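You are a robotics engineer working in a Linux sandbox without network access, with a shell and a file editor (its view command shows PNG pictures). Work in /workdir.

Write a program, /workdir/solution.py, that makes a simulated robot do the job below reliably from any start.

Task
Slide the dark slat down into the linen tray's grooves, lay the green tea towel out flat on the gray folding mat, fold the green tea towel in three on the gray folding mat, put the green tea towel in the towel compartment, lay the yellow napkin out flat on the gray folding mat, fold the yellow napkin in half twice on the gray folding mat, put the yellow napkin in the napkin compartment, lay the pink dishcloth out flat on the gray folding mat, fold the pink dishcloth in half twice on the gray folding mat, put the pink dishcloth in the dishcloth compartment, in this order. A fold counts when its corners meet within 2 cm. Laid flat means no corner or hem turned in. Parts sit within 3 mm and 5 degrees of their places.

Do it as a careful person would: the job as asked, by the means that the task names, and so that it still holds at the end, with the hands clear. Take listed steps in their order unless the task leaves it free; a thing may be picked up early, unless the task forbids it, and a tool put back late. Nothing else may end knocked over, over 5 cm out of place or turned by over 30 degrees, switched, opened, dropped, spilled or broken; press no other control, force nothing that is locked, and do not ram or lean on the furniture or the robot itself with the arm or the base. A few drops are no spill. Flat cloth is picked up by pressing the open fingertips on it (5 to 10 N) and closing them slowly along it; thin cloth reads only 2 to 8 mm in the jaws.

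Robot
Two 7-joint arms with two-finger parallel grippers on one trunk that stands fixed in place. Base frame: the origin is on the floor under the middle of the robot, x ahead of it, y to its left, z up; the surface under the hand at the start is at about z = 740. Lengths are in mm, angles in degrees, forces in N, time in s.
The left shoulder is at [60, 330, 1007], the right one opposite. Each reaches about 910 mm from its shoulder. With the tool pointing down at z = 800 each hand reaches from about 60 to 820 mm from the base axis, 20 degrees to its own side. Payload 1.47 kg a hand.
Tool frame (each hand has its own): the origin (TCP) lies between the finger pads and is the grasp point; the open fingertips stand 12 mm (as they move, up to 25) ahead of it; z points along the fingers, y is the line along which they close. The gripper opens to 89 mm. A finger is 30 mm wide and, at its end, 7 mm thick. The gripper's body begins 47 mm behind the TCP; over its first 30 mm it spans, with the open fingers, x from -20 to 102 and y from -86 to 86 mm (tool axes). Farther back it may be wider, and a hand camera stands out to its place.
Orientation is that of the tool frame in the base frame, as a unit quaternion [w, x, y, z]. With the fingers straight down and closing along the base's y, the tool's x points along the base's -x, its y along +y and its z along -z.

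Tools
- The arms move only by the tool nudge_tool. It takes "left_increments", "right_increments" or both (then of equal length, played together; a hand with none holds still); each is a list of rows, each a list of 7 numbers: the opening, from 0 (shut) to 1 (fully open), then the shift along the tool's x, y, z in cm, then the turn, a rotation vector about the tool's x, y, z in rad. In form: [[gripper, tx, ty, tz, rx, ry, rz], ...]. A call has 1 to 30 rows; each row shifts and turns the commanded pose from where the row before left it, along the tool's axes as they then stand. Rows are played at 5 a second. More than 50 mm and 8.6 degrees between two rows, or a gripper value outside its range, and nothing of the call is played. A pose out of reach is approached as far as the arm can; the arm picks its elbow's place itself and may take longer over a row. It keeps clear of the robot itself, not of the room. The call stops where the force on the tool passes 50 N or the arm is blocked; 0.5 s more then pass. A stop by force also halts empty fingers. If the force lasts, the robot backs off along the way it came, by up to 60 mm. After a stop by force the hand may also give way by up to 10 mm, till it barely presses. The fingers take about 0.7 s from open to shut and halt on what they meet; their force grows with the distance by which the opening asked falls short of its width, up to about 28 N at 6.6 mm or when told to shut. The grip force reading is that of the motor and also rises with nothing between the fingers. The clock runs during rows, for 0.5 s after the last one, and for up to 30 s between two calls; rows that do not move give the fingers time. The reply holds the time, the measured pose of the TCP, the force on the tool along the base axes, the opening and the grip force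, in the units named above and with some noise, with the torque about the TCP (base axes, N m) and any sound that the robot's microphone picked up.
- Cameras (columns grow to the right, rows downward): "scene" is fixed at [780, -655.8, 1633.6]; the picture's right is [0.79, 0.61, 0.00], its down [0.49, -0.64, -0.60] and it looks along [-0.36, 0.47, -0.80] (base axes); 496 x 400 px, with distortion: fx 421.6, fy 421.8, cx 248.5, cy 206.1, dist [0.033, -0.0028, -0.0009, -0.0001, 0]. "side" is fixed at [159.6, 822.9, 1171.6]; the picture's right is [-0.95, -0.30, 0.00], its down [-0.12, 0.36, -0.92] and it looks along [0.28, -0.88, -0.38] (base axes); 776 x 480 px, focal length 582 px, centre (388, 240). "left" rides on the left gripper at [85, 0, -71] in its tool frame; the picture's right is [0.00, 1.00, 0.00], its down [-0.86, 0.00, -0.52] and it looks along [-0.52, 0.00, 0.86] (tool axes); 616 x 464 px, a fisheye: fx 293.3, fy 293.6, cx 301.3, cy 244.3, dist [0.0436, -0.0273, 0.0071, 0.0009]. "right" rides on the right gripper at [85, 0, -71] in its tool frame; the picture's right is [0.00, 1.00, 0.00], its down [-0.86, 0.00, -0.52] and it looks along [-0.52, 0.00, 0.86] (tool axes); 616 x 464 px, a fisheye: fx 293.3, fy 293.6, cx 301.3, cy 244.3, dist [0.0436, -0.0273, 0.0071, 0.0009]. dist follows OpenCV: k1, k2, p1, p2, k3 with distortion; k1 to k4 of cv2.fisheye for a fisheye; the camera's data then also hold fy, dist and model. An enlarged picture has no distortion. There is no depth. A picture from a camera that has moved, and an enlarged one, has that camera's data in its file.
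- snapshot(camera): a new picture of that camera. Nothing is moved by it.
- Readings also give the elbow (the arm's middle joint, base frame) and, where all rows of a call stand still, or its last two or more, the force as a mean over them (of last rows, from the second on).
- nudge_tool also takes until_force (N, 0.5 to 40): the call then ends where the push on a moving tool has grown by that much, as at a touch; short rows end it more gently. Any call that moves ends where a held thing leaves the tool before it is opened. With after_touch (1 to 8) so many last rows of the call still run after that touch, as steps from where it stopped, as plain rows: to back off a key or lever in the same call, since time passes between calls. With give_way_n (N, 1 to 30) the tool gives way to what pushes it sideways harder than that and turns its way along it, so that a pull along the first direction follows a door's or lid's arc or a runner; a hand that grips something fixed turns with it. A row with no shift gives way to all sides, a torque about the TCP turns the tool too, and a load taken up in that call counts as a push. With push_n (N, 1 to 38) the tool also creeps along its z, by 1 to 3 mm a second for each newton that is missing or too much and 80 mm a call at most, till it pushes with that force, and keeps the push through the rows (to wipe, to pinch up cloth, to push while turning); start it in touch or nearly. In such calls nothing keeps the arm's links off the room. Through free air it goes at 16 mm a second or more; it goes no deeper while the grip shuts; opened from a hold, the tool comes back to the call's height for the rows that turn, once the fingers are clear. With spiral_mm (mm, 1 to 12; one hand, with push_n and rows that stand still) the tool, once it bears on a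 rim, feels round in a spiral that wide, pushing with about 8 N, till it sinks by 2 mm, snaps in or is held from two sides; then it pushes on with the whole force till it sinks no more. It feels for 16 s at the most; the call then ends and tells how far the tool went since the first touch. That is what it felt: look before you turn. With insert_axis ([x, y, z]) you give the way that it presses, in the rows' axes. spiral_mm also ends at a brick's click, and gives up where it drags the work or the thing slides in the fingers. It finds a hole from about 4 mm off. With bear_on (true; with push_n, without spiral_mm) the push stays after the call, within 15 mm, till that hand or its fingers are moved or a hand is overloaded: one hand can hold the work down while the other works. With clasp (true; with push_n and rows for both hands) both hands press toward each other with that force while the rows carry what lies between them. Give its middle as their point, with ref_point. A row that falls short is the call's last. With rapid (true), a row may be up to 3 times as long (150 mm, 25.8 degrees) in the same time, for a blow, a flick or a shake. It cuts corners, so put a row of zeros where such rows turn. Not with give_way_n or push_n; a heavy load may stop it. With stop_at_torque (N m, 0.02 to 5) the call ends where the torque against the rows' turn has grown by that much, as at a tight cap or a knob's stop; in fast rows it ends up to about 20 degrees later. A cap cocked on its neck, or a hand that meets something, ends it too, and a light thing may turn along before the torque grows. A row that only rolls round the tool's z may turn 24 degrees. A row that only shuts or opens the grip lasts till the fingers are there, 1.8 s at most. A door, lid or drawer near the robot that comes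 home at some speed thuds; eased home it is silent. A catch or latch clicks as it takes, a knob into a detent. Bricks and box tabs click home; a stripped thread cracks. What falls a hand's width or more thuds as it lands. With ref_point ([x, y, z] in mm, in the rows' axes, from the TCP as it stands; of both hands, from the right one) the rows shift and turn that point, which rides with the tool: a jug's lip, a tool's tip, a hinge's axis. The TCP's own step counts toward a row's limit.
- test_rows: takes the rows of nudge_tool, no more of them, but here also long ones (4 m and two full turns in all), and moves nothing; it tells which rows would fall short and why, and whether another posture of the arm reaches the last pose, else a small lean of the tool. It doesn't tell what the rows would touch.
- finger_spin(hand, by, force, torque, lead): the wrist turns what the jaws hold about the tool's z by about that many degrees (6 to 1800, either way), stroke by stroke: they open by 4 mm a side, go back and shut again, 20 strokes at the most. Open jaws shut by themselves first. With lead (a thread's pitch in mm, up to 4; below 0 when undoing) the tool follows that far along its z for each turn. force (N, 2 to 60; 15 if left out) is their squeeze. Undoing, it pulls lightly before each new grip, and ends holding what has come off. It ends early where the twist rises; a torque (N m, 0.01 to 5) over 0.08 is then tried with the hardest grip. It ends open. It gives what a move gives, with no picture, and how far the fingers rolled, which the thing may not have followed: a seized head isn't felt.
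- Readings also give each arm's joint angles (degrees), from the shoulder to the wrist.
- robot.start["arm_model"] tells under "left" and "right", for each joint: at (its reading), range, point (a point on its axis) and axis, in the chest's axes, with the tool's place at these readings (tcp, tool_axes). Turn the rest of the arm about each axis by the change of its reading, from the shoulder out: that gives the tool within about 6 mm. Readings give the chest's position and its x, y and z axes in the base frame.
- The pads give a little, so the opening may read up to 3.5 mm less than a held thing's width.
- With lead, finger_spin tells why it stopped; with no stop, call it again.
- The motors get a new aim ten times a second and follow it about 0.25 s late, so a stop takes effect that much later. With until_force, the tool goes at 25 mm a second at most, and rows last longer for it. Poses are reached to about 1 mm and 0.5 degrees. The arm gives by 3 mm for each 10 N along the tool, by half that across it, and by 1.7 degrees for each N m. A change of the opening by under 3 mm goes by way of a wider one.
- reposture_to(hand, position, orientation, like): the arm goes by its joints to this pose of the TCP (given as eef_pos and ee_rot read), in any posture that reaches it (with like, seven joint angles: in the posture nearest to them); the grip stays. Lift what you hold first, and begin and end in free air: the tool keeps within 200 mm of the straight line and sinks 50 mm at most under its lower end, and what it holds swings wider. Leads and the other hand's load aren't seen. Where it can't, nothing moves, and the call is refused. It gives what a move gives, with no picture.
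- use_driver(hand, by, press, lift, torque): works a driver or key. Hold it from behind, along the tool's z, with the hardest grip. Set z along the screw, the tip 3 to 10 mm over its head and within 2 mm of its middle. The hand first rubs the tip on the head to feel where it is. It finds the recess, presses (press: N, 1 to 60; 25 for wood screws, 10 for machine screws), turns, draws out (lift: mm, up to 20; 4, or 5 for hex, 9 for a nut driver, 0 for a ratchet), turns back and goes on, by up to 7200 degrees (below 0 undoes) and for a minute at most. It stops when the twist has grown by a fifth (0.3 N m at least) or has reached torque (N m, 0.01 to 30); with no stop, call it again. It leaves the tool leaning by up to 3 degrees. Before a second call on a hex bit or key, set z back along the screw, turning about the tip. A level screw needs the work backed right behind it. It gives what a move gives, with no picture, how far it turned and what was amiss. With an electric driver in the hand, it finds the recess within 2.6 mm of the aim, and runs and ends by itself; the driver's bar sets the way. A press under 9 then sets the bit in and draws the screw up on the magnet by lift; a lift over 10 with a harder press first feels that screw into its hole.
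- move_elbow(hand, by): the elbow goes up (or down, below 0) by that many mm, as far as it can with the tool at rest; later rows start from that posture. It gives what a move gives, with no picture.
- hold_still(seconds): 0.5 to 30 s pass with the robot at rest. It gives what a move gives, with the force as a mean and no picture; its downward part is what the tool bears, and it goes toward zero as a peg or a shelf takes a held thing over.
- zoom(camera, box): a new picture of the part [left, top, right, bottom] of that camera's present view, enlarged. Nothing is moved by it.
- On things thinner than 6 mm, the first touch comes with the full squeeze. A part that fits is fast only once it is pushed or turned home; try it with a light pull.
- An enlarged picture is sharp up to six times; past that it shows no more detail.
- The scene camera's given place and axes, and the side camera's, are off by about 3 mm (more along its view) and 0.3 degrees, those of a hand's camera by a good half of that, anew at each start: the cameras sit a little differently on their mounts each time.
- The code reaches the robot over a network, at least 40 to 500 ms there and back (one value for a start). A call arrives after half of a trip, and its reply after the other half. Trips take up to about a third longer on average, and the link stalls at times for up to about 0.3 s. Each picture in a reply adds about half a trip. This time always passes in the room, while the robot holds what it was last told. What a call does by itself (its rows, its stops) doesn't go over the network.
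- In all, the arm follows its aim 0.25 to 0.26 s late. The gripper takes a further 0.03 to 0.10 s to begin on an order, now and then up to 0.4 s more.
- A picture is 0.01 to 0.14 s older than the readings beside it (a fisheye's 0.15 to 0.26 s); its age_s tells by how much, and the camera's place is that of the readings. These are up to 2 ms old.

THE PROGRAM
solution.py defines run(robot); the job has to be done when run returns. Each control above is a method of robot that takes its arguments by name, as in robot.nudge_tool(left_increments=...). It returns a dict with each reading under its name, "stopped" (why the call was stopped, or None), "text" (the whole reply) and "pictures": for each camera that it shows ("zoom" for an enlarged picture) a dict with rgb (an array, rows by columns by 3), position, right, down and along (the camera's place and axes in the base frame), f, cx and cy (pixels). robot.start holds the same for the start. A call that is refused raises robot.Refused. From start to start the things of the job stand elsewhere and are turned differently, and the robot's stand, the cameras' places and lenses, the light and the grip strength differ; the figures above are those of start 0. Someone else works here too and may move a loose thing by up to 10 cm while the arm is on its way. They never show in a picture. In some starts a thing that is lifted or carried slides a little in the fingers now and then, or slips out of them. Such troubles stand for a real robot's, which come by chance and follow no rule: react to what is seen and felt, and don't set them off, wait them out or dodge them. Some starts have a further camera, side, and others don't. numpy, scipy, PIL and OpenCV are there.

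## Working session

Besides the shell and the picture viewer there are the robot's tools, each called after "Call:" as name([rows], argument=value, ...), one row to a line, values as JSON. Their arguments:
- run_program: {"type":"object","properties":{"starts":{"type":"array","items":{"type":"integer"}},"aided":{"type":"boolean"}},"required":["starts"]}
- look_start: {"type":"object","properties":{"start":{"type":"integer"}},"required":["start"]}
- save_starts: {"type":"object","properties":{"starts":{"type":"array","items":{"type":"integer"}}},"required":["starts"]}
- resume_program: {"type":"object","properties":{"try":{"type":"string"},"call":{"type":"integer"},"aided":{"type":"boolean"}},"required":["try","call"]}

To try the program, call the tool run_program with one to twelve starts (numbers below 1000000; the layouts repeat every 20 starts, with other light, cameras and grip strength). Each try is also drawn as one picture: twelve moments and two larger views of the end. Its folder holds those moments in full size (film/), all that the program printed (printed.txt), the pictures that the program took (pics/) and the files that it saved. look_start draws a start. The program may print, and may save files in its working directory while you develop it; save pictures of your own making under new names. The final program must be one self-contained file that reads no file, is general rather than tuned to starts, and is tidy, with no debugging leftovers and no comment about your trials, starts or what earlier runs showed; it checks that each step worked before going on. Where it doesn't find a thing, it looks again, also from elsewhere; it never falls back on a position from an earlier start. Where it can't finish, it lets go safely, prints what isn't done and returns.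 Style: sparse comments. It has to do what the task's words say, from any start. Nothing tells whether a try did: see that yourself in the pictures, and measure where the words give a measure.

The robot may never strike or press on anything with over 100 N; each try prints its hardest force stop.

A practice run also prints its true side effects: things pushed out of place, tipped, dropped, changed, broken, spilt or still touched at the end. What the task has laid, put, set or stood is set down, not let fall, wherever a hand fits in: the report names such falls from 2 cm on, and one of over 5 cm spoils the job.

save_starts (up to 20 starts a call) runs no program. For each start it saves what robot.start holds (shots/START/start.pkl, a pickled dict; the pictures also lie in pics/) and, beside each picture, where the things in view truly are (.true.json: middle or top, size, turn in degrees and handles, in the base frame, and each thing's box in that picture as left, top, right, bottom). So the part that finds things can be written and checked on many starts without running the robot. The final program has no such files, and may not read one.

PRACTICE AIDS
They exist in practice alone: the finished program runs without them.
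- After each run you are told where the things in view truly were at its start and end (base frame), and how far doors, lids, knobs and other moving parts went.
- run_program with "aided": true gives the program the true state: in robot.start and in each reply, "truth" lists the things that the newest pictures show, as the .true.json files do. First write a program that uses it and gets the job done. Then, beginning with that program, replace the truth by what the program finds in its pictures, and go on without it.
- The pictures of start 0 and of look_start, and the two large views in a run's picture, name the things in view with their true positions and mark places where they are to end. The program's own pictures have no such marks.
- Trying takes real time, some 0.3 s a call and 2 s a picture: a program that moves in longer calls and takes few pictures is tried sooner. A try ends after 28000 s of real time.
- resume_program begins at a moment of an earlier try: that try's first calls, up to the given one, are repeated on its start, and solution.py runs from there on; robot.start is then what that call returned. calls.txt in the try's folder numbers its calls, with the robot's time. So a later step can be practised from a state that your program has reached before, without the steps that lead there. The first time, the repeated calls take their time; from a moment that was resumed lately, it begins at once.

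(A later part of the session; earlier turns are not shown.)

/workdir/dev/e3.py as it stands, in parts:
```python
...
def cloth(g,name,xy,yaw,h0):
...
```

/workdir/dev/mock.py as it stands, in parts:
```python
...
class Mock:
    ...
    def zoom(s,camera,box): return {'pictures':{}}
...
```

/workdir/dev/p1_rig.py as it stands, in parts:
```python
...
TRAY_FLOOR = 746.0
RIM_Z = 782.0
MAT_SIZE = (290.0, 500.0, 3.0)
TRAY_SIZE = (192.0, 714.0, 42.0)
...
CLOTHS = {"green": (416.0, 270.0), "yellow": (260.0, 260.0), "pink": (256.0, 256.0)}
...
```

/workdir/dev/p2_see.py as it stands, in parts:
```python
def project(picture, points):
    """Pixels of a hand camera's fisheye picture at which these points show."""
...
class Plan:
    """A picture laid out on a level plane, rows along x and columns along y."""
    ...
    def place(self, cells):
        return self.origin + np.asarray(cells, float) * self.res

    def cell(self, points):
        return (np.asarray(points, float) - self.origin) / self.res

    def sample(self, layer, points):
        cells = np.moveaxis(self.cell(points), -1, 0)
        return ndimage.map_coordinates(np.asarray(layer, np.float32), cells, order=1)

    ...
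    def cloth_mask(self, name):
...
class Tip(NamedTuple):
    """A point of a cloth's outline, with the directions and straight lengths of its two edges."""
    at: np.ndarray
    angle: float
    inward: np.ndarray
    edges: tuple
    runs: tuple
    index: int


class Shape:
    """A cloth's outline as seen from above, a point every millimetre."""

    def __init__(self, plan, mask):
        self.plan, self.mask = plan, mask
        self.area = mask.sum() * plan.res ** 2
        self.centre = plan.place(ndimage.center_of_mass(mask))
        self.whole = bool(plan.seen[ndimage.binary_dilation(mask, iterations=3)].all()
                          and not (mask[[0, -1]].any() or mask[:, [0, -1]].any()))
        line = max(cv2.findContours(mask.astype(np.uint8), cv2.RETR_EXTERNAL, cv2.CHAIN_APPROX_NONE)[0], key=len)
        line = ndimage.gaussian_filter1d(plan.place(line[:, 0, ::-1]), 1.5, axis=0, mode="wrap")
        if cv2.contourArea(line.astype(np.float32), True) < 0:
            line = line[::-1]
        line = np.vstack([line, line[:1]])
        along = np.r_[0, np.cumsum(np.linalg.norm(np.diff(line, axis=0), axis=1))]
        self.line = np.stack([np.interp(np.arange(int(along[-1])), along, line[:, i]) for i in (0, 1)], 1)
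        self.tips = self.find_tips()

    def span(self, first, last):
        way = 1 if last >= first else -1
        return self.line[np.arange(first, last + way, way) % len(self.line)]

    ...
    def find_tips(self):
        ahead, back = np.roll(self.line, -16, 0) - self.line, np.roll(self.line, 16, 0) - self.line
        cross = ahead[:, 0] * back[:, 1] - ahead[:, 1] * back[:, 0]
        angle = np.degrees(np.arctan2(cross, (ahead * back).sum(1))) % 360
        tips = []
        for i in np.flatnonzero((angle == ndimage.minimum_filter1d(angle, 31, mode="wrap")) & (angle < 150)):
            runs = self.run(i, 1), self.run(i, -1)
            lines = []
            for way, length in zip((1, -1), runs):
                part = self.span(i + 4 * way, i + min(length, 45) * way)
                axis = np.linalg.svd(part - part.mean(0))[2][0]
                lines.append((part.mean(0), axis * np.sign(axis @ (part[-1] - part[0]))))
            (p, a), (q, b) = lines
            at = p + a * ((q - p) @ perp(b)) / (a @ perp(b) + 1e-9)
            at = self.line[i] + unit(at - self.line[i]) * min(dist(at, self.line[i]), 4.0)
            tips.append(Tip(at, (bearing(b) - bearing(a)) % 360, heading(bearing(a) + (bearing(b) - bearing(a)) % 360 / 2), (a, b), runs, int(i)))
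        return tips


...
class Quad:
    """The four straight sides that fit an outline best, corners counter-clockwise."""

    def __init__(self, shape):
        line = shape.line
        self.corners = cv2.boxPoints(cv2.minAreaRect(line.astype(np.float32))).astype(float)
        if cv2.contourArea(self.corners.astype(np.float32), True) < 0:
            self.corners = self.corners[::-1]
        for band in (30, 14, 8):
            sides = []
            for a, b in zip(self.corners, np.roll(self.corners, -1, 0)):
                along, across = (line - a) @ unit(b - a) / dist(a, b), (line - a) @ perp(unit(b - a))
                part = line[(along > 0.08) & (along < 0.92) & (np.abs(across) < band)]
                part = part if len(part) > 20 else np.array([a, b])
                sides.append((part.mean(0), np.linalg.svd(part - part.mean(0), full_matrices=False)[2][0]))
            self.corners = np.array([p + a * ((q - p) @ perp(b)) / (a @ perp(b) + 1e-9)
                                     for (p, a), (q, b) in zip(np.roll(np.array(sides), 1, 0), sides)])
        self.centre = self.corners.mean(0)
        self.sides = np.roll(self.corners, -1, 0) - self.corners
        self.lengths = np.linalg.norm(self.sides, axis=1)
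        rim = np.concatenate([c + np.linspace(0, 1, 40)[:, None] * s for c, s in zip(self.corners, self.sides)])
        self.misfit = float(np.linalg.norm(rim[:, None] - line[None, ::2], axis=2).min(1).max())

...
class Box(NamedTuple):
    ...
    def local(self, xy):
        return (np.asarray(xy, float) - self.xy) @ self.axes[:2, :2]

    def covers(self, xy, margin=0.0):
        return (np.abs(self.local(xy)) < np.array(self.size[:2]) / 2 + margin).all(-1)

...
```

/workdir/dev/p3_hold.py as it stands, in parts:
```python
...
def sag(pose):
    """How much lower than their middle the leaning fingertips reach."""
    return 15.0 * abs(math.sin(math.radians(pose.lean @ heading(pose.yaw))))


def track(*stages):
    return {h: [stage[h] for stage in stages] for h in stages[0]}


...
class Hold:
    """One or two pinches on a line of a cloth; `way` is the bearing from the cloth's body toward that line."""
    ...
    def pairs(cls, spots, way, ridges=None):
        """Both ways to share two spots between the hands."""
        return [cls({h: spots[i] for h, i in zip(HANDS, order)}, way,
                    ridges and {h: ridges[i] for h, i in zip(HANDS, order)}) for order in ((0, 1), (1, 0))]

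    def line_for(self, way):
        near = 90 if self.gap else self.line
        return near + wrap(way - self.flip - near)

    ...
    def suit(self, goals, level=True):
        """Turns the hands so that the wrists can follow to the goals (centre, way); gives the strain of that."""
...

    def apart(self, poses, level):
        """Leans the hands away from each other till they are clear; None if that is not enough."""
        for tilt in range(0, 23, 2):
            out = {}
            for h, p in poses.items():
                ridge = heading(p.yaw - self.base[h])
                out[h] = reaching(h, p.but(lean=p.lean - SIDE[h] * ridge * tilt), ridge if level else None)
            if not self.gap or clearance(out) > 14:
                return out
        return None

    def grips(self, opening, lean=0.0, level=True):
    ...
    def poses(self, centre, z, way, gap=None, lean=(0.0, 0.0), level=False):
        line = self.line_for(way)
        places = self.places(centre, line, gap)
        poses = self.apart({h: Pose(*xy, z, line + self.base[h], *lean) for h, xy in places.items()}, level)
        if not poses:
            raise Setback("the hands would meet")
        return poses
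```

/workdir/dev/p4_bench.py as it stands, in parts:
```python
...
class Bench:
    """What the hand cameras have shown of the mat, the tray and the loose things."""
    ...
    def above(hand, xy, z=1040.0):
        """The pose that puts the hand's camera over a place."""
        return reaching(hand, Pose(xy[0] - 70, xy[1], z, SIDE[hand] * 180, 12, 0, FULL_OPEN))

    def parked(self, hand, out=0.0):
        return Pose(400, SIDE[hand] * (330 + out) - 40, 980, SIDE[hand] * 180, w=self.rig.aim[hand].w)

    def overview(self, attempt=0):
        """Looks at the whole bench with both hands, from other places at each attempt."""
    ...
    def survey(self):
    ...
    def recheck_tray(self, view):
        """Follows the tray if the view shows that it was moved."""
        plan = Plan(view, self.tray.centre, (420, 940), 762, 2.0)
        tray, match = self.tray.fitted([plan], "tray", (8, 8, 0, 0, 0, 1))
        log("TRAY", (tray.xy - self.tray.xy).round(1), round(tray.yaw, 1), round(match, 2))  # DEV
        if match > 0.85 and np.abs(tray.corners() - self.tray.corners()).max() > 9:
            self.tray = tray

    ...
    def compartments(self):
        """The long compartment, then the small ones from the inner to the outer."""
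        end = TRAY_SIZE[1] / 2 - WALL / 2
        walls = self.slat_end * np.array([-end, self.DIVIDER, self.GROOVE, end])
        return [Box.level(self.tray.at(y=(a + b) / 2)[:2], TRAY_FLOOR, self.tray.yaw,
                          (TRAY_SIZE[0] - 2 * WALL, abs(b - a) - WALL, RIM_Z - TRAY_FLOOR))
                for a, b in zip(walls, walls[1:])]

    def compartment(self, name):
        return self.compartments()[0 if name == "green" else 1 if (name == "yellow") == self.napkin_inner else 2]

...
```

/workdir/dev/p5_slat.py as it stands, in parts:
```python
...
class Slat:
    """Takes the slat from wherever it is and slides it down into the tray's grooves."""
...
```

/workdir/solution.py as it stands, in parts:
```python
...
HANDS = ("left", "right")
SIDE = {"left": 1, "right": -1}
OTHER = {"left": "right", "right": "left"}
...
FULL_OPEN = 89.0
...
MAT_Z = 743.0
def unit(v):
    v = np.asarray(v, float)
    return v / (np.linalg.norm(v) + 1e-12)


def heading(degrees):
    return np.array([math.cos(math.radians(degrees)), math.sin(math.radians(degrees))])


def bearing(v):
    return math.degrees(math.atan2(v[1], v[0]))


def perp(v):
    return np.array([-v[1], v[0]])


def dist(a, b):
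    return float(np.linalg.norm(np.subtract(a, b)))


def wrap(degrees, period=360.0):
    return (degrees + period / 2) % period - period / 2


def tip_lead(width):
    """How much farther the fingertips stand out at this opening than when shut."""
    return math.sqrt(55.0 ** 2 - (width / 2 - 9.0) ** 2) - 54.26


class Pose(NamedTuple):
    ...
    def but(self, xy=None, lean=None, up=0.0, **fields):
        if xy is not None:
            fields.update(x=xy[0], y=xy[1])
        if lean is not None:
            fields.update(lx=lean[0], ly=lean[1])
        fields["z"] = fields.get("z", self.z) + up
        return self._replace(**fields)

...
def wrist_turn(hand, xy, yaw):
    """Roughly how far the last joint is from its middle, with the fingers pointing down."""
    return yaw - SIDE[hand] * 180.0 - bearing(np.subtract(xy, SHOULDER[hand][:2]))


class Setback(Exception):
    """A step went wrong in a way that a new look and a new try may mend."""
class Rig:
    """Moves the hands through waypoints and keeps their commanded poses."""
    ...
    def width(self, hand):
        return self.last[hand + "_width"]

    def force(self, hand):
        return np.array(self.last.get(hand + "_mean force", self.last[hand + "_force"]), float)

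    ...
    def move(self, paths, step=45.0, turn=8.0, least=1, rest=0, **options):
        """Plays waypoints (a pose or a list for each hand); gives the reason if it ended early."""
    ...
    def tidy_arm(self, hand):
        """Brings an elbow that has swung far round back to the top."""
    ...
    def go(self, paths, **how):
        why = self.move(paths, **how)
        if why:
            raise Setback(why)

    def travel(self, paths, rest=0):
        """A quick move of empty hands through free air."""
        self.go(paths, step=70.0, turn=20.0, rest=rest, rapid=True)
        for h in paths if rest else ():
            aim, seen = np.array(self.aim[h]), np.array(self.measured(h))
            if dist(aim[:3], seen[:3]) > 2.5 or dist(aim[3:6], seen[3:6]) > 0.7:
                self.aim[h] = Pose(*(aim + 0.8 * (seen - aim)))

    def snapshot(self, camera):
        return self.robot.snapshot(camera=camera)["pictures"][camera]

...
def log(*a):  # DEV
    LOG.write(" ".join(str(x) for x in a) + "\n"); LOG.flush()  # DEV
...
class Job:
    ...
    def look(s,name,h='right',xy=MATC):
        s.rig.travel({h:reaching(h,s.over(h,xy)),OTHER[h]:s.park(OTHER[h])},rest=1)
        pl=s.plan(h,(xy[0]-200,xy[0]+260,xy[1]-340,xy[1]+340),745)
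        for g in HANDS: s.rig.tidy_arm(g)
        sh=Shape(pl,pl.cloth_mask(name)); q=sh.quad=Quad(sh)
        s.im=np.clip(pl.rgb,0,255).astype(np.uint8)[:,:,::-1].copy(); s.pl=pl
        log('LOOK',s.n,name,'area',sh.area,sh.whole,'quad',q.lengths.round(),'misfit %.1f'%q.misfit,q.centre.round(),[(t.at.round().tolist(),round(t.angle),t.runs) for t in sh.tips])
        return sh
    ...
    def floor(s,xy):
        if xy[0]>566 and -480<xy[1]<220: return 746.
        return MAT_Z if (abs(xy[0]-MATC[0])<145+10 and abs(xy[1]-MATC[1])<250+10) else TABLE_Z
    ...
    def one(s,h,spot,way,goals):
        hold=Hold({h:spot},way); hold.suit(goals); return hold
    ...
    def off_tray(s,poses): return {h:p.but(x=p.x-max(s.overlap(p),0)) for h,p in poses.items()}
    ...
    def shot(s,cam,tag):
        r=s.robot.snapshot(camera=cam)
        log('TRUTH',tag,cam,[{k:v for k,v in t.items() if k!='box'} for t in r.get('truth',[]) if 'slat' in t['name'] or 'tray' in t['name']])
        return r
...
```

```bash
cd /workdir; python3 - <<'EOF'
s=open('dev/p3_hold.py').read()
s=s.replace('''    def apart(self, poses, level):''','''    def steer(self, centre, way):
        """For one hand: of the turn toward that way, keeps as much as the wrist can make."""
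        hand = self.hands[0]
        turn = wrist_turn(hand, centre, self.line_for(way) + self.base[hand])
        self.base[hand] += float(np.clip(wrap(turn), -130, 130)) - turn

    def apart(self, poses, level):''')
s+='''

def easiest(holds, goals, level=True):
    """The hold that strains the arms least on the way to the goals."""
    strains = [hold.suit(goals, level) for hold in holds]
    if min(strains) == math.inf:
        raise Setback("the hands cannot reach round the cloth")
    return holds[int(np.argmin(strains))]
'''
open('dev/p3_hold.py','w').write(s)
s=open('dev/p2_see.py').read()
s=s.replace('''        self.tips = self.find_tips()
''','''        self.tips, self.quad = self.find_tips(), Quad(self.line)
        other = ((plan.red > 0.16) | (plan.red < -0.1)) & plan.seen & ~ndimage.binary_dilation(mask, iterations=4)
        self.room = ndimage.distance_transform_edt(~ndimage.binary_opening(other, iterations=2)) * plan.res

    def edge(self, way):
        """The middle of the side that faces that way, its outward direction and the length behind it."""
        c = self.quad.facing(way)
        out, middle = -perp(unit(c[1] - c[0])), (c[0] + c[1]) / 2
        near = self.line[np.abs((self.line - middle) @ perp(out)) < 16]
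        return middle + out * ((near - middle) @ out).max(), out, (dist(c[0], c[3]) + dist(c[1], c[2])) / 2
''')
s=s.replace('''    def __init__(self, shape):
        line = shape.line
''','''    def __init__(self, line):
''')
s=s.replace('''    runs: tuple
    index: int
''','''    runs: tuple
    index: int

    @property
    def squareness(self):
        """From 0 to 1, how much it looks like a free corner of the cloth."""
        return math.exp(-((self.angle - 90) / 22) ** 2) * min(1, min(self.runs) / 50)
''')
s=s.replace('''            tips.append(Tip(at, (bearing(b) - bearing(a)) % 360, heading(bearing(a) + (bearing(b) - bearing(a)) % 360 / 2), (a, b), runs, int(i)))''','''            opening = (bearing(b) - bearing(a)) % 360
            tips.append(Tip(at, opening, heading(bearing(a) + opening / 2), (a, b), runs, int(i)))''')
open('dev/p2_see.py','w').write(s)
EOF
cat > dev/p6_fingers.py <<'EOF'


class Fingers:
    """Ways to take hold of cloth on the bench and to let go of it."""

    def __init__(self, bench):
        self.bench, self.rig = bench, bench.rig

    def lowered(self, pose, cloth):
        return pose.but(z=self.bench.floor(pose.xy) + tip_lead(pose.w) + sag(pose) + cloth)

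    def press(self, low, force, hover=True):
        """Sets the fingertips down; gives the poses at which they press with that force."""
        rig = self.rig
        if hover:
            for h in set(HANDS) - set(low):
                if dist(rig.aim[h][:3], self.bench.parked(h)[:3]) > 130:
                    rig.travel({h: self.bench.parked(h)})
            rig.travel({h: p.but(up=90) for h, p in low.items()})
        rig.go({h: [p.but(up=12), p.but(up=-0.5)] for h, p in low.items()}, step=[45, 6], rest=2)
        for _ in range(4):
            light = [h for h in low if rig.force(h)[2] < 2]
            if not light:
                break
            rig.go({h: rig.aim[h].but(up=-2 * (h in light)) for h in low}, rest=2)
        log("PRESS", [(h, round(rig.force(h)[2], 1)) for h in low])  # DEV
        return {h: rig.aim[h].but(up=0.3 * (rig.force(h)[2] - force)) for h in low}

    def pinch(self, grips, layers=1, push=None):
        """Gathers the cloth into a ridge; with `push`, one finger stays put and the other shoves the edge to it."""
        rig, steps = self.rig, 4 if push is None else 5
        low = {h: self.lowered(p, (layers + 1) / 2) for h, p in self.bench.off_tray(grips).items()}

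        def closing(p, k):
            shut, last = min(k / steps, 1), k > steps
            shift = heading(p.yaw) * 1.5 * (k % 2) if push is None else push * (p.w / 2 * shut + 1.2 * last)
            return p.but(xy=p.xy + shift, w=p.w * (1 - (k - 1) / steps),
                         up=tip_lead(p.w * (1 - shut)) - tip_lead(p.w) + 0.8 * last)

        for attempt in range(2):
            down = self.press(low, 9, hover=not attempt)
            rig.go({h: [closing(p, k) for k in range(1, steps + 2)] for h, p in down.items()}, rest=1)
            log("PINCH", [(h, rig.width(h)) for h in low])  # DEV
            low = {h: p.but(w=p.w + 10) for h, p in low.items() if rig.width(h) < 0.7}
            if not low:
                return
            rig.go({h: p.but(up=12) for h, p in low.items()}, rest=1)
        raise Setback("the fingers closed on nothing")

    def check(self, hands):
        if min(self.rig.width(h) for h in hands) < 0.6:
            raise Setback("the cloth slipped out")

    def smooth_open(self, hands, way, opening, layers=1):
        """Presses the ridge down and opens, so that the front finger strokes the cloth out that way."""
        rig, ahead = self.rig, heading(way)
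        down = {h: self.lowered(rig.aim[h], layers - 1) for h in hands}
        rig.go(down, step=5, rest=2)
        paths = {}
        for h, p in down.items():
            p = p.but(up=0.3 * (rig.force(h)[2] - 6))
            end = p.but(xy=p.xy + ahead * (opening / 2 + 1.5), w=opening, up=tip_lead(opening))
            paths[h] = [p.but(xy=p.xy + ahead * opening * k / 10, w=opening * (k - 1) / 5, up=tip_lead(opening * k / 5))
                        for k in range(1, 6)] + [end, end.but(up=15), end.but(up=80)]
        rig.go(paths)

    def tip_over(self, hands, way, layers):
        """Opens just above the cloth and moves on, so that the ridge falls that way and becomes the crease."""
        strokes = (2, 0, 12), (8, 0, 24), (20, 0, 24), (36, 2, 24), (39, 20, 24), (36, 80, 24)
        down = {h: self.lowered(self.rig.aim[h], 3 + 1.5 * layers) for h in hands}
        self.rig.go({h: [p.but(xy=p.xy + heading(way) * on, up=up, w=w) for on, up, w in strokes]
                     for h, p in down.items()})

    def slide(self, grips, shifts):
        """Draws the cloth along under the pressing fingertips."""
        down = self.press({h: self.lowered(p, 2.0) for h, p in self.bench.off_tray(grips).items()}, 6)
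        ends = self.bench.off_tray({h: p.but(xy=p.xy + shifts[h]) for h, p in down.items()})
        self.rig.go({h: [down[h], p, p.but(up=12), p.but(up=80)] for h, p in ends.items()}, step=[9, 16, 15, 45])
EOF
cat > dev/p7_cloth.py <<'EOF'


class Cloth:
    """One cloth's way from its heap over the mat into its compartment."""
    RIDGE = 44.0  # cloth gathered for a crease

    def __init__(self, bench, name):
        self.bench, self.rig, self.mat, self.name = bench, bench.rig, bench.mat, name
        self.fingers = Fingers(bench)
        self.length, self.width = CLOTHS[name]
        self.oblong = self.length > self.width
        self.place = None  # where to look for it
        self.led = None  # bearing of the hem that led in the last lay; it tends to roll under
        self.area_to_beat = 0.0

    def put_away(self):
        """Works till the cloth lies folded in its compartment; every step is checked and redone if need be."""
        steps = [self.fold_in_three, self.stow] if self.oblong else [self.halve, self.quarter, self.stow]
        done = None
        for _ in range(40):
            try:
                shape = self.look()
                done = next((n for n in ((0,) if done is None else (done + 1, done, 0))
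                             if (self.is_stowed(shape) if n == len(steps) else self.is_folded(shape, n))), None)
                log("STATE", self.name, done, round(self.rig.last["time_s"]))  # DEV
                if done == len(steps):
                    self.save("STOWED")  # DEV
                    return True
                if self.rig.last["time_s"] > DEV_LIMIT: break  # DEV
                if done is not None: self.close_up(shape)  # DEV
                (self.flatten if done is None else steps[done])(shape)
            except Setback as e:
                log("SETBACK", e); print(round(self.rig.last["time_s"]), self.name, str(e)[:70])  # DEV
                self.put_down()
        return False

    def look(self):
        bench, rig = self.bench, self.rig
        for attempt in range(4):
            if self.place is None:
                bench.overview(attempt)
                masks = [(plan.cloth_mask(self.name), plan) for plan in bench.plans]
                mask, plan = max(masks, key=lambda m: m[0].sum())
                if not mask.any():
                    continue
                self.place = plan.place(ndimage.center_of_mass(mask))
            hand = "left" if self.place[1] > 60 else "right"
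            rig.travel({hand: bench.above(hand, self.place), OTHER[hand]: bench.parked(OTHER[hand])}, rest=1)
            view = bench.view(hand)
            for h in HANDS:
                rig.tidy_arm(h)
            plan = Plan(view, self.place + [30, 0], (460, 680), MAT_Z + 2)
            mask = plan.cloth_mask(self.name)
            self.shot = plan, hand, view[0]  # DEV
            if not mask.any():
                self.place = None
                continue
            shape = Shape(plan, mask)
            log("LOOK", self.name, "area", shape.area, shape.whole, shape.quad.lengths.round(), "misfit %.1f" % shape.quad.misfit, shape.quad.centre.round(), "yaw %.0f" % wrap(bearing(shape.quad.sides[0]), 90))  # DEV
            if shape.whole and dist(shape.centre, self.place) < 190 or attempt > 1:
                bench.recheck_tray(view)
                return shape
            self.place = shape.centre
        raise Setback("the cloth is not in sight")

    def excess(self, shape, length, width):
        """By how much the outline's four sides are longer than they should be."""
        sides = shape.quad.lengths
        return np.roll(sides, int(sides[0] + sides[2] < sides[1] + sides[3])) - sorted((length, width))[::-1] * 2

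    def is_flat(self, shape):
        excess = self.excess(shape, self.length, self.width)
        scale = np.clip(max(excess[::2].mean(), excess[1::2].mean()), -3, 4)
        return shape.quad.misfit < 7.5 and excess.min() > scale - 8 and excess.max() < 15

    def off_mat(self, shape):
        return (np.abs(self.mat.local(shape.quad.corners)) - np.array(MAT_SIZE[:2]) / 2).max(0)

    def folded_size(self, folds):
        if self.oblong:
            return self.length / 3, self.width
        return self.length / 2, self.width / folds

    def is_folded(self, shape, folds):
        """Layers that miss each other make the outline larger than a true fold's."""
        if not folds:
            return self.is_flat(shape) and self.off_mat(shape).max() < 10
        excess = self.excess(shape, *self.folded_size(folds))
        return shape.quad.misfit < 12 and excess.min() > -14 and excess.max() < (14 if self.oblong else 10)

    def is_stowed(self, shape):
        excess = self.excess(shape, *self.folded_size(2))
        return shape.quad.misfit < 14 and excess.min() > -19 and excess.max() < 17 \
            and self.bench.compartment(self.name).covers(shape.line, 4).all()

    def put_down(self):
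        """Lays on the mat whatever still hangs from a hand, and frees the hands."""
        rig = self.rig
        self.led = None
        holding = [h for h in HANDS if rig.aim[h].w < 1 and rig.width(h) > 0.6 and rig.aim[h].z > RIM_Z + 15]
        try:
            if holding:
                return self.trail_from(max(holding, key=lambda h: rig.aim[h].x))
        except Setback:
            for h in holding:
                rig.move({h: rig.aim[h].but(xy=self.mat.xy, z=MAT_Z + 60)} if rig.width(h) > 0.6 else {h: rig.aim[h]})
        rig.move({h: [p.but(w=40, up=3), p.but(w=40, z=max(p.z, 900))] for h, p in rig.aim.items()})

    # Laying flat

    def flatten(self, shape):
        self.place = self.mat.xy
        if self.is_flat(shape):
            axis = int(np.argmax(self.off_mat(shape)))
            offset = self.mat.local(shape.quad.centre)[axis]
            return self.pull(shape, self.mat.yaw + 90 * axis + 180 * (offset > 0), max(abs(offset), 8))
        if self.led is not None and shape.area > max(0.8 * self.length * self.width, self.area_to_beat):
            far = min(self.room_ahead(shape, self.led + 180), 80)
            if far > 22:
                self.area_to_beat = shape.area + 600
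                return self.pull(shape, self.led + 180, far)
        pair = self.best_pair(shape) if self.mat.covers(shape.centre, 20) else None
        self.led, self.area_to_beat = None, 0.0
        self.lay_by_pair(*pair) if pair else self.drag(shape)

    def room_ahead(self, shape, way):
        ahead = heading(way)
        front = ((shape.quad.corners - self.mat.xy) @ ahead).max()
        room = np.abs(ahead @ self.mat.axes[:2, :2]) @ MAT_SIZE[:2] / 2 + 16 - front
        if ahead @ self.bench.tray.axes[:2, 0] > 0.7:
            room = min(room, -self.bench.tray.local(shape.quad.corners)[:, 0].max() - TRAY_SIZE[0] / 2 - 5)
        return room

    def pull(self, shape, way, far):
        """Slides the cloth by the side that faces that way, which unrolls a hem that lies under the other side."""
        c = shape.quad.facing(way)
        along = unit(c[1] - c[0])
        ahead = -perp(along)
        spots = [c[0] + (c[1] - c[0]) * share - ahead * 20 for share in (0.11, 0.89)]
        self.save("pull %d" % far, spots)  # DEV
        hold = easiest(Hold.pairs(spots, bearing(ahead)), [(np.mean(spots, axis=0) + ahead * far, bearing(ahead))], False)
        aside = np.clip((self.mat.xy - shape.quad.centre) @ along, -0.25 * far, 0.25 * far)
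        turn = np.clip(math.radians(wrap(way - bearing(ahead))), -(0.3 * far + 8) / hold.gap, (0.3 * far + 8) / hold.gap)
        self.fingers.slide(hold.grips(8, level=False), {h: ahead * far + along * aside + turn * perp(xy - hold.centre)
                                                        for h, xy in hold.spots.items()})

    def finger_room(self, shape, pose):
        """How far the open fingers stay from everything but this cloth."""
        ridge = heading(pose.yaw)
        prints = np.array([pose.xy + ridge * a + perp(ridge) * b * (pose.w / 2 + 8)
                           for a in (-15, 0, 15) for b in (-1, 0, 1)])
        if self.bench.tray.covers(pose.xy):
            return 10.0 if any(box.covers(prints, -7).all() for box in self.bench.compartments()) else -50.0
        return min(shape.plan.sample(shape.room, prints).min(), 5 - self.bench.overlap(pose))

    def drag(self, shape):
        """Picks the cloth up by its best corner and trails it onto the mat."""
        spots = [(0.25 + t.squareness, t.at + t.inward * 26, -t.inward) for t in shape.tips]
        for i in range(0, len(shape.line), 40):
            out = -perp(unit(shape.line[(i + 12) % len(shape.line)] - shape.line[i - 12]))
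            spots.append((0.0, shape.line[i] - out * 28, out))
        options = []
        for (worth, spot, out), hand in itertools.product(spots, HANDS):
            hold = Hold({hand: spot}, bearing(out))
            strain = hold.suit([])
            if strain < math.inf and self.mat.local(spot)[0] > -155:
                crowded = max(8 - self.finger_room(shape, hold.grips(36)[hand]), 0)
                options.append((worth - strain / 100 - crowded / 8 + SIDE[hand] * (spot[1] - self.mat.xy[1]) / 2000, hold))
        if not options:
            raise Setback("the cloth is out of reach")
        hold = max(options, key=lambda option: option[0])[1]
        self.save("drag", hold.spots.values())  # DEV
        self.fingers.pinch(hold.grips(36))
        self.rig.go(hold.poses(hold.centre, MAT_Z + 0.6 * math.hypot(self.length, self.width), hold.way))
        self.trail(hold)

    def trail_from(self, hand):
        """Lets go with the other hand and trails the cloth with this one."""
        rig, other = self.rig, OTHER[hand]
        rig.go({other: rig.aim[other].but(w=40, up=3)}, rest=2)
        rig.travel({other: self.bench.parked(other, 190).but(up=70)})
        hold = Hold({hand: rig.aim[hand].xy}, self.mat.yaw - 90 * SIDE[hand])
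        hold.base[hand] = rig.aim[hand].yaw - hold.line
        self.trail(hold)

    def trail(self, hold):
        hand = hold.hands[0]
        way, hang = self.mat.yaw - 90 * SIDE[hand], math.hypot(self.length, self.width) - 30
        end = self.mat.xy + heading(way) * min(hang / 2 - 15, 205)
        hold.steer(self.mat.xy, way)
        self.place = self.mat.xy
        self.rig.travel({OTHER[hand]: self.bench.parked(OTHER[hand], 150)})
        self.lay(hold, end - heading(way) * (hang + (10 if self.oblong else 50)), end, way, hang)
        self.fingers.smooth_open([hand], way, 44)

    def pair_options(self, shape):
        """Pairs of pinches that are likely to lie on one hem: worth, spots, ridges, outward bearing, whether sure."""
        line, count = shape.line, len(shape.line)
        spot = lambda tip, k, margin: tip.at + tip.edges[k] * 20 + perp(tip.edges[k]) * (1 - 2 * k) * margin
        for a in (t for t in shape.tips if t.squareness > 0.3):
            for k, turn in enumerate((1, -1)):
                run = min(a.runs[k] - 40, int(self.length) - 20)
                if run >= 130:
                    i = a.index + turn * run
                    hem = unit(line[(i + turn * 12) % count] - line[(i - turn * 12) % count])
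                    yield (a.squareness * (0.8 + 0.7 * run / self.width),
                           [spot(a, k, 25), line[i % count] + perp(hem) * turn * 25],
                           [bearing(a.edges[k]), bearing(hem)], bearing(-perp(a.edges[k]) * turn), False)
            for b in shape.tips:
                if not (130 < dist(a.at, b.at) < 1.1 * self.length and 0.25 < b.squareness <= a.squareness):
                    continue
                chord = unit(b.at - a.at)
                ka, kb = int(np.argmax(np.dot(a.edges, chord))), int(np.argmin(np.dot(b.edges, chord)))
                turn = 1 - 2 * ka
                run, out = (b.index - a.index) * turn % count, -perp(chord) * turn
                bulge = np.abs((shape.span(a.index, a.index + run * turn) - a.at) @ out).max()
                fit = math.exp(-(min(abs(run / self.length - 1), abs(run / self.width - 1)) / 0.1) ** 2 - (bulge / 25) ** 2)
                between = any(t.squareness > 0.5 and 0 < (t.index - a.index) * turn % count < run for t in shape.tips)
                worth, sure = math.sqrt(a.squareness * b.squareness) * (1.7 + 2 * fit - 0.9 * between), fit > 0.5
                if sure and self.led is not None and heading(self.led) @ out > -0.7:
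                    worth -= 0.9
                yield (worth, [spot(a, ka, 20 if sure else 25), spot(b, kb, 20 if sure else 25)],
                       [bearing(a.edges[ka]), bearing(b.edges[kb])], bearing(out), sure)

    def best_pair(self, shape):
        best, choice = 0.4, None
        for worth, spots, ridges, out, sure in sorted(self.pair_options(shape), key=lambda option: -option[0])[:6]:
            if worth < best or self.mat.local(spots)[:, 0].min() < -153:
                continue
            for turn, order in itertools.product((-90, 90, None), (0, 1)):
                hold = Hold.pairs(spots, out, ridges)[order]
                across = self.mat.yaw + 90 + hold.flip
                if (turn is None) != (hold.gap > 290) and (self.oblong or turn is not None):
                    continue
                way = across if turn is None else self.mat.yaw + turn
                ways = {way, across} if self.oblong else {way}
                strain = hold.suit([(centre, w) for w in ways for centre in self.course(hold, w, 40)])
                value = worth - (strain + (0 if self.oblong or turn else 25)) / 100
                if value > best and min(self.finger_room(shape, p) for p in hold.grips(35).values()) > -9:
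                    best, choice = value, (hold, way, sure)
        if choice: self.save("%.1f %d %s" % (best, choice[1], choice[2]), choice[0].spots.values())  # DEV
        return choice

    def course(self, hold, way, front):
        """Where the held line starts and ends when the cloth is laid that way, leaving room to pull it back."""
        turn, half = wrap(way - self.mat.yaw), MAT_SIZE[0] / 2
        if abs(turn) < 45:
            return self.mat.at(-half - 51, 25)[:2], self.mat.at(half - 45, 25)[:2]
        if abs(turn) > 135:
            return self.mat.at(half + 39, 35)[:2], self.mat.at(-half + 14, 35)[:2]
        end = self.mat.at(min(0, half - 20 - hold.gap / 2))[:2] + heading(way) * (self.length / 2 - front + 30)
        return end - heading(way) * (self.length - front + 45), end

    def stretch(self, hold, centre, z, way, limit):
        """Moves the hands apart till the cloth between them is taut; tells whether it is."""
        taut = self.rig.move(hold.poses(centre, z, way, gap=max(limit, hold.gap + 20)), step=6, until_force=2.5)
        hold.gap = dist(self.rig.aim["left"].xy, self.rig.aim["right"].xy) - 3
        log("STRETCH", round(hold.gap), bool(taut), self.rig.width("left"), self.rig.width("right"))  # DEV
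        self.fingers.check(HANDS)
        return bool(taut)

    def lay_by_pair(self, hold, way, sure):
        """Lifts the cloth by two points, stretches it and draws it over the mat."""
        rig, diagonal = self.rig, math.hypot(self.length, self.width)
        opening, margin = (32, 20) if sure else (38, 25)
        self.fingers.pinch(hold.grips(opening))
        z, across = MAT_Z + 0.8 * self.width, self.mat.yaw + 90 + hold.flip
        centre = self.mat.at(-6, np.clip(self.mat.local(hold.centre)[1], -50, 80))[:2]
        facing = way if not self.oblong else across if abs(hold.line - 90) <= 60 else hold.way
        rig.go(track(hold.poses(hold.centre, MAT_Z + 70, hold.way), hold.poses(centre, z, facing, gap=hold.gap - 4)))
        self.fingers.check(HANDS)
        wide = self.oblong and facing == across
        if not self.stretch(hold, centre, z, facing, diagonal if wide else 300) and self.oblong and not wide:
            rig.go(hold.poses(self.mat.xy, z + 50, across))
            self.stretch(hold, self.mat.xy, z + 50, across, diagonal)
        if hold.gap > 280 and not self.oblong:
            hand = "left" if rig.aim["left"].x > rig.aim["right"].x - 50 else "right"
            rig.go(hold.poses(centre, MAT_Z + 330, facing, gap=200))
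            return self.trail_from(hand)
        way = across if hold.gap > 290 else way
        front = margin + opening / 2
        self.lay(hold, *self.course(hold, way, front), way, (self.width if way == across else self.length) - front + 3)
        self.fingers.smooth_open(HANDS, way, opening + 4)
        self.led = way

    def lay(self, hold, start, end, way, hang):
        """Draws hanging cloth down onto the mat, its low end first."""
        ahead, turn = heading(way), abs(wrap(way - self.mat.yaw))
        at = lambda centre, height, **how: hold.poses(centre, MAT_Z + height, way, **how)
        if turn < 45:
            first, second = at(start, hang + 25, lean=-25 * ahead), at(start, hang - 45, lean=-25 * ahead)
        elif turn > 135:
            first, second = at(start, hang + 60), at(start + ahead * 15, hang - 10)
        else:
            first, second = at(start, hang + 22), at(start + ahead * 70, hang - 30)
        self.rig.go(first, rest=1)
        self.fingers.check(hold.hands)
        last = {h: p.but(up=sag(p)) for h, p in at(end, 7, level=True).items()}
        self.rig.go(track(second, at(end - ahead * 35, 30), last), step=[35, 40, 20])

    # Folding and stowing

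    def crease_hold(self, shape, way, share, goals):
        """Two pinches on the line across the cloth that lies that share of it from its back."""
        c = shape.quad.facing(way)
        a, b = c[3] + (c[0] - c[3]) * share, c[2] + (c[1] - c[2]) * share
        along = unit(b - a)
        self.save("crease", [a, b])  # DEV
        return easiest(Hold.pairs([a + along * 20, b - along * 20], bearing(-perp(along))), goals)

    def fold_in_three(self, shape):
        """Carries the line a third from the back to the front edge; the cloth falls into three layers."""
        way = self.mat.yaw + 90
        c = shape.quad.facing(way)
        front, third = (c[0] + c[1]) / 2, (dist(c[0], c[3]) + dist(c[1], c[2])) / 6
        hold = self.crease_hold(shape, way, 0.339, [(front, way)])
        ahead, rise = heading(hold.way), third - self.RIDGE / 2
        crease = hold.centre + ahead * third
        at = lambda centre, height: hold.poses(centre, MAT_Z + height, hold.way)
        self.fingers.pinch(hold.grips(self.RIDGE))
        self.rig.go(track(at(hold.centre + ahead * 25, 60), at(crease - ahead * 20, rise + 12),
                          at(crease + ahead * 10, rise + 12)), rest=1)
        self.fingers.check(HANDS)
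        self.rig.go(track(at(crease + ahead * rise * 0.5, rise * 0.8), at(crease + ahead * rise * 0.85, rise * 0.4),
                          at(front - ahead * (self.RIDGE / 2 + 4), 8)), step=25)
        self.fingers.tip_over(HANDS, hold.way, 3)

    def halve(self, shape):
        """Lifts the cloth by its middle line, so that the halves hang together, and lays it down again."""
        way, hang = self.mat.yaw - 90, (self.length - self.RIDGE) / 2
        end = self.mat.xy + heading(way) * (hang - self.length / 4)
        start = end - heading(way) * (hang + 60)
        hold = self.crease_hold(shape, way, 0.5, [(start, way), (end, way)])
        self.fingers.pinch(hold.grips(self.RIDGE))
        self.rig.go(hold.poses(hold.centre, MAT_Z + self.length / 2, hold.way))
        self.lay(hold, start, end, way, hang)
        self.fingers.tip_over(HANDS, way, 2)

    def take_edge(self, shape, side, hand, overlap, layers, goal):
        """Pinches all layers at the middle of a side and lifts them; gives the hold and how far the cloth hangs."""
        edge, out, length = shape.edge(side)
        opening = overlap + 6
        hold = easiest([Hold({hand: edge - out * (overlap - opening / 2)}, bearing(out))], [goal])
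        self.save("edge %d" % overlap, hold.spots.values())  # DEV
        self.fingers.pinch(hold.grips(opening, 2 + 0.8 * layers), layers, -out)
        hang = length - overlap
        self.rig.go(hold.poses(hold.centre - out * hang * 0.75, MAT_Z + hang * 0.8 + 20, hold.way))
        return hold, hang

    def quarter(self, shape):
        """Hangs the strip from one end, lays its lower half down backward and brings the held end over it."""
        way, overlap = self.mat.yaw - 90, VAR["o"]
        ahead = heading(way)
        hold, hang = self.take_edge(shape, self.mat.yaw + 180, "right", overlap, 2, (self.mat.xy, way))
        at = lambda centre, height: hold.poses(centre, MAT_Z + height, way)
        free_end = self.mat.xy + ahead * (hang + overlap) / 4
        back, end = free_end - ahead * (hang - 3), free_end - ahead * overlap
        self.rig.go(at(free_end + ahead * 60, hang + 20), rest=1)
        self.fingers.check(hold.hands)
        self.rig.go(track(at(free_end - ahead * 35, hang - 35), at(back + ahead * 25, 35), at(back, 22)), step=[35, 40, 20])
        radius = dist(back, end) / 2
        self.rig.go(track(*[at((back + end) / 2 - ahead * radius * math.cos(t), 22 - 13 * t / math.pi + radius * math.sin(t))
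                            for t in np.linspace(0.4, math.pi, 8)]))
        self.fingers.smooth_open(hold.hands, way, overlap + 4, 3)

    def stow(self, shape):
        box = self.bench.compartment(self.name)
        hand = "left" if box.xy[1] > 60 else "right"
        if self.oblong:
            side, way, overlap, layers, lead = self.mat.yaw + 180, box.yaw - 90 * self.bench.slat_end, VAR["to"], 3, 40
        else:
            side, way, overlap, layers, lead = self.mat.yaw + 90, box.yaw, VAR["so"], 4, VAR["lead"]
        ahead = heading(way)
        hold, hang = self.take_edge(shape, side, hand, overlap, layers, (box.xy, way))
        at = lambda centre, height: hold.poses(centre, TRAY_FLOOR + height, way)
        end = box.xy + ahead * (hang - overlap) / 2
        start = end - ahead * (hang + lead)
        self.rig.go(track(hold.poses(self.rig.aim[hand].xy, TRAY_FLOOR + hang + 70, hold.way), at(start, hang + 70)), rest=1)
        self.fingers.check([hand])
        self.place = box.xy
        self.rig.go(track(at(start + ahead * lead * 0.45, hang + 6), at(end - ahead * 30, 45), at(end, 10)), step=25)
        self.fingers.smooth_open([hand], way, overlap, layers)

    def save(self, text, spots=()):  # DEV
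        plan = self.shot[0]; im = np.clip(plan.rgb, 0, 255).astype(np.uint8)[:, :, ::-1].copy()  # DEV
        for q in spots: cv2.circle(im, tuple(int(v) for v in plan.cell(q)[::-1]), 7, (0, 0, 255), 2)  # DEV
        cv2.putText(im, "%d %s" % (len(SAVED), text), (5, 50), 0, 1.4, (255, 0, 0), 3)  # DEV
        cv2.imwrite("top%02d.jpg" % len(SAVED), im); log("SAVE", len(SAVED), text); SAVED.append(text)  # DEV
        if text == "STOWED": self.close_up(None)  # DEV

    def close_up(self, shape):  # DEV
        if shape is not None and shape.area > 0.6 * self.length * self.width: return  # DEV
        if shape is not None and not self.oblong and shape.area > 0.35 * self.length * self.width: return  # DEV
        at = self.place if shape is None else shape.centre; u, v = project(self.shot[2], [*at, 745]); r = 125 if self.oblong else 85  # DEV
        z = self.rig.robot.zoom(camera=self.shot[1], box=[int(max(u - r, 0)), int(max(v - r, 0)), int(u + r), int(v + r)])["pictures"]["zoom"]  # DEV
        cv2.imwrite("near%02d_%s.jpg" % (len(SAVED), "end" if shape is None else "fold"), z["rgb"][:, :, ::-1])  # DEV
EOF
cat > dev/p8_run.py <<'EOF'


NAMES = {"green": "green tea towel", "yellow": "yellow napkin", "pink": "pink dishcloth"}
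SAVED, VAR, DEV_LIMIT = [], {}, 700  # DEV


def run(robot):
    rng = np.random.default_rng(int(abs(robot.start["left_eef_pos"][0] * 10 + robot.start["pictures"]["left"]["position"][1] * 100)))  # DEV
    VAR.update(o=int(rng.choice([36, 44])), so=int(rng.choice([44, 52])), to=int(rng.choice([36, 44])), lead=int(rng.choice([14, 35]))); log("VAR", VAR)  # DEV
    rig = Rig(robot)
    bench = Bench(rig)
    jobs = [("sliding the slat into the grooves", Slat(bench).install)]
    jobs += [("folding and putting away the " + NAMES[name], lambda name=name: Cloth(bench, name).put_away())
             for name in CLOTHS]
    try:
        bench.survey()
        while jobs and jobs[0][1]():
            print(round(rig.last["time_s"]), "done", jobs[0][0][-12:])  # DEV
            jobs.pop(0)
    except (Setback, robot.Refused) as e:
        print("Stopped:", e)
    rig.move({h: [p.but(w=max(p.w, 40), up=2), p.but(w=max(p.w, 40), z=max(p.z, 900)), bench.parked(h).but(w=FULL_OPEN)]
              for h, p in rig.aim.items()})
    for what, _ in jobs:
        print("Not done:", what)
EOF
cat dev/p[0-9]_*.py > solution.py; python3 -c "import ast;ast.parse(open('solution.py').read())"; wc -l solution.py
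```

```text
1537 solution.py
```

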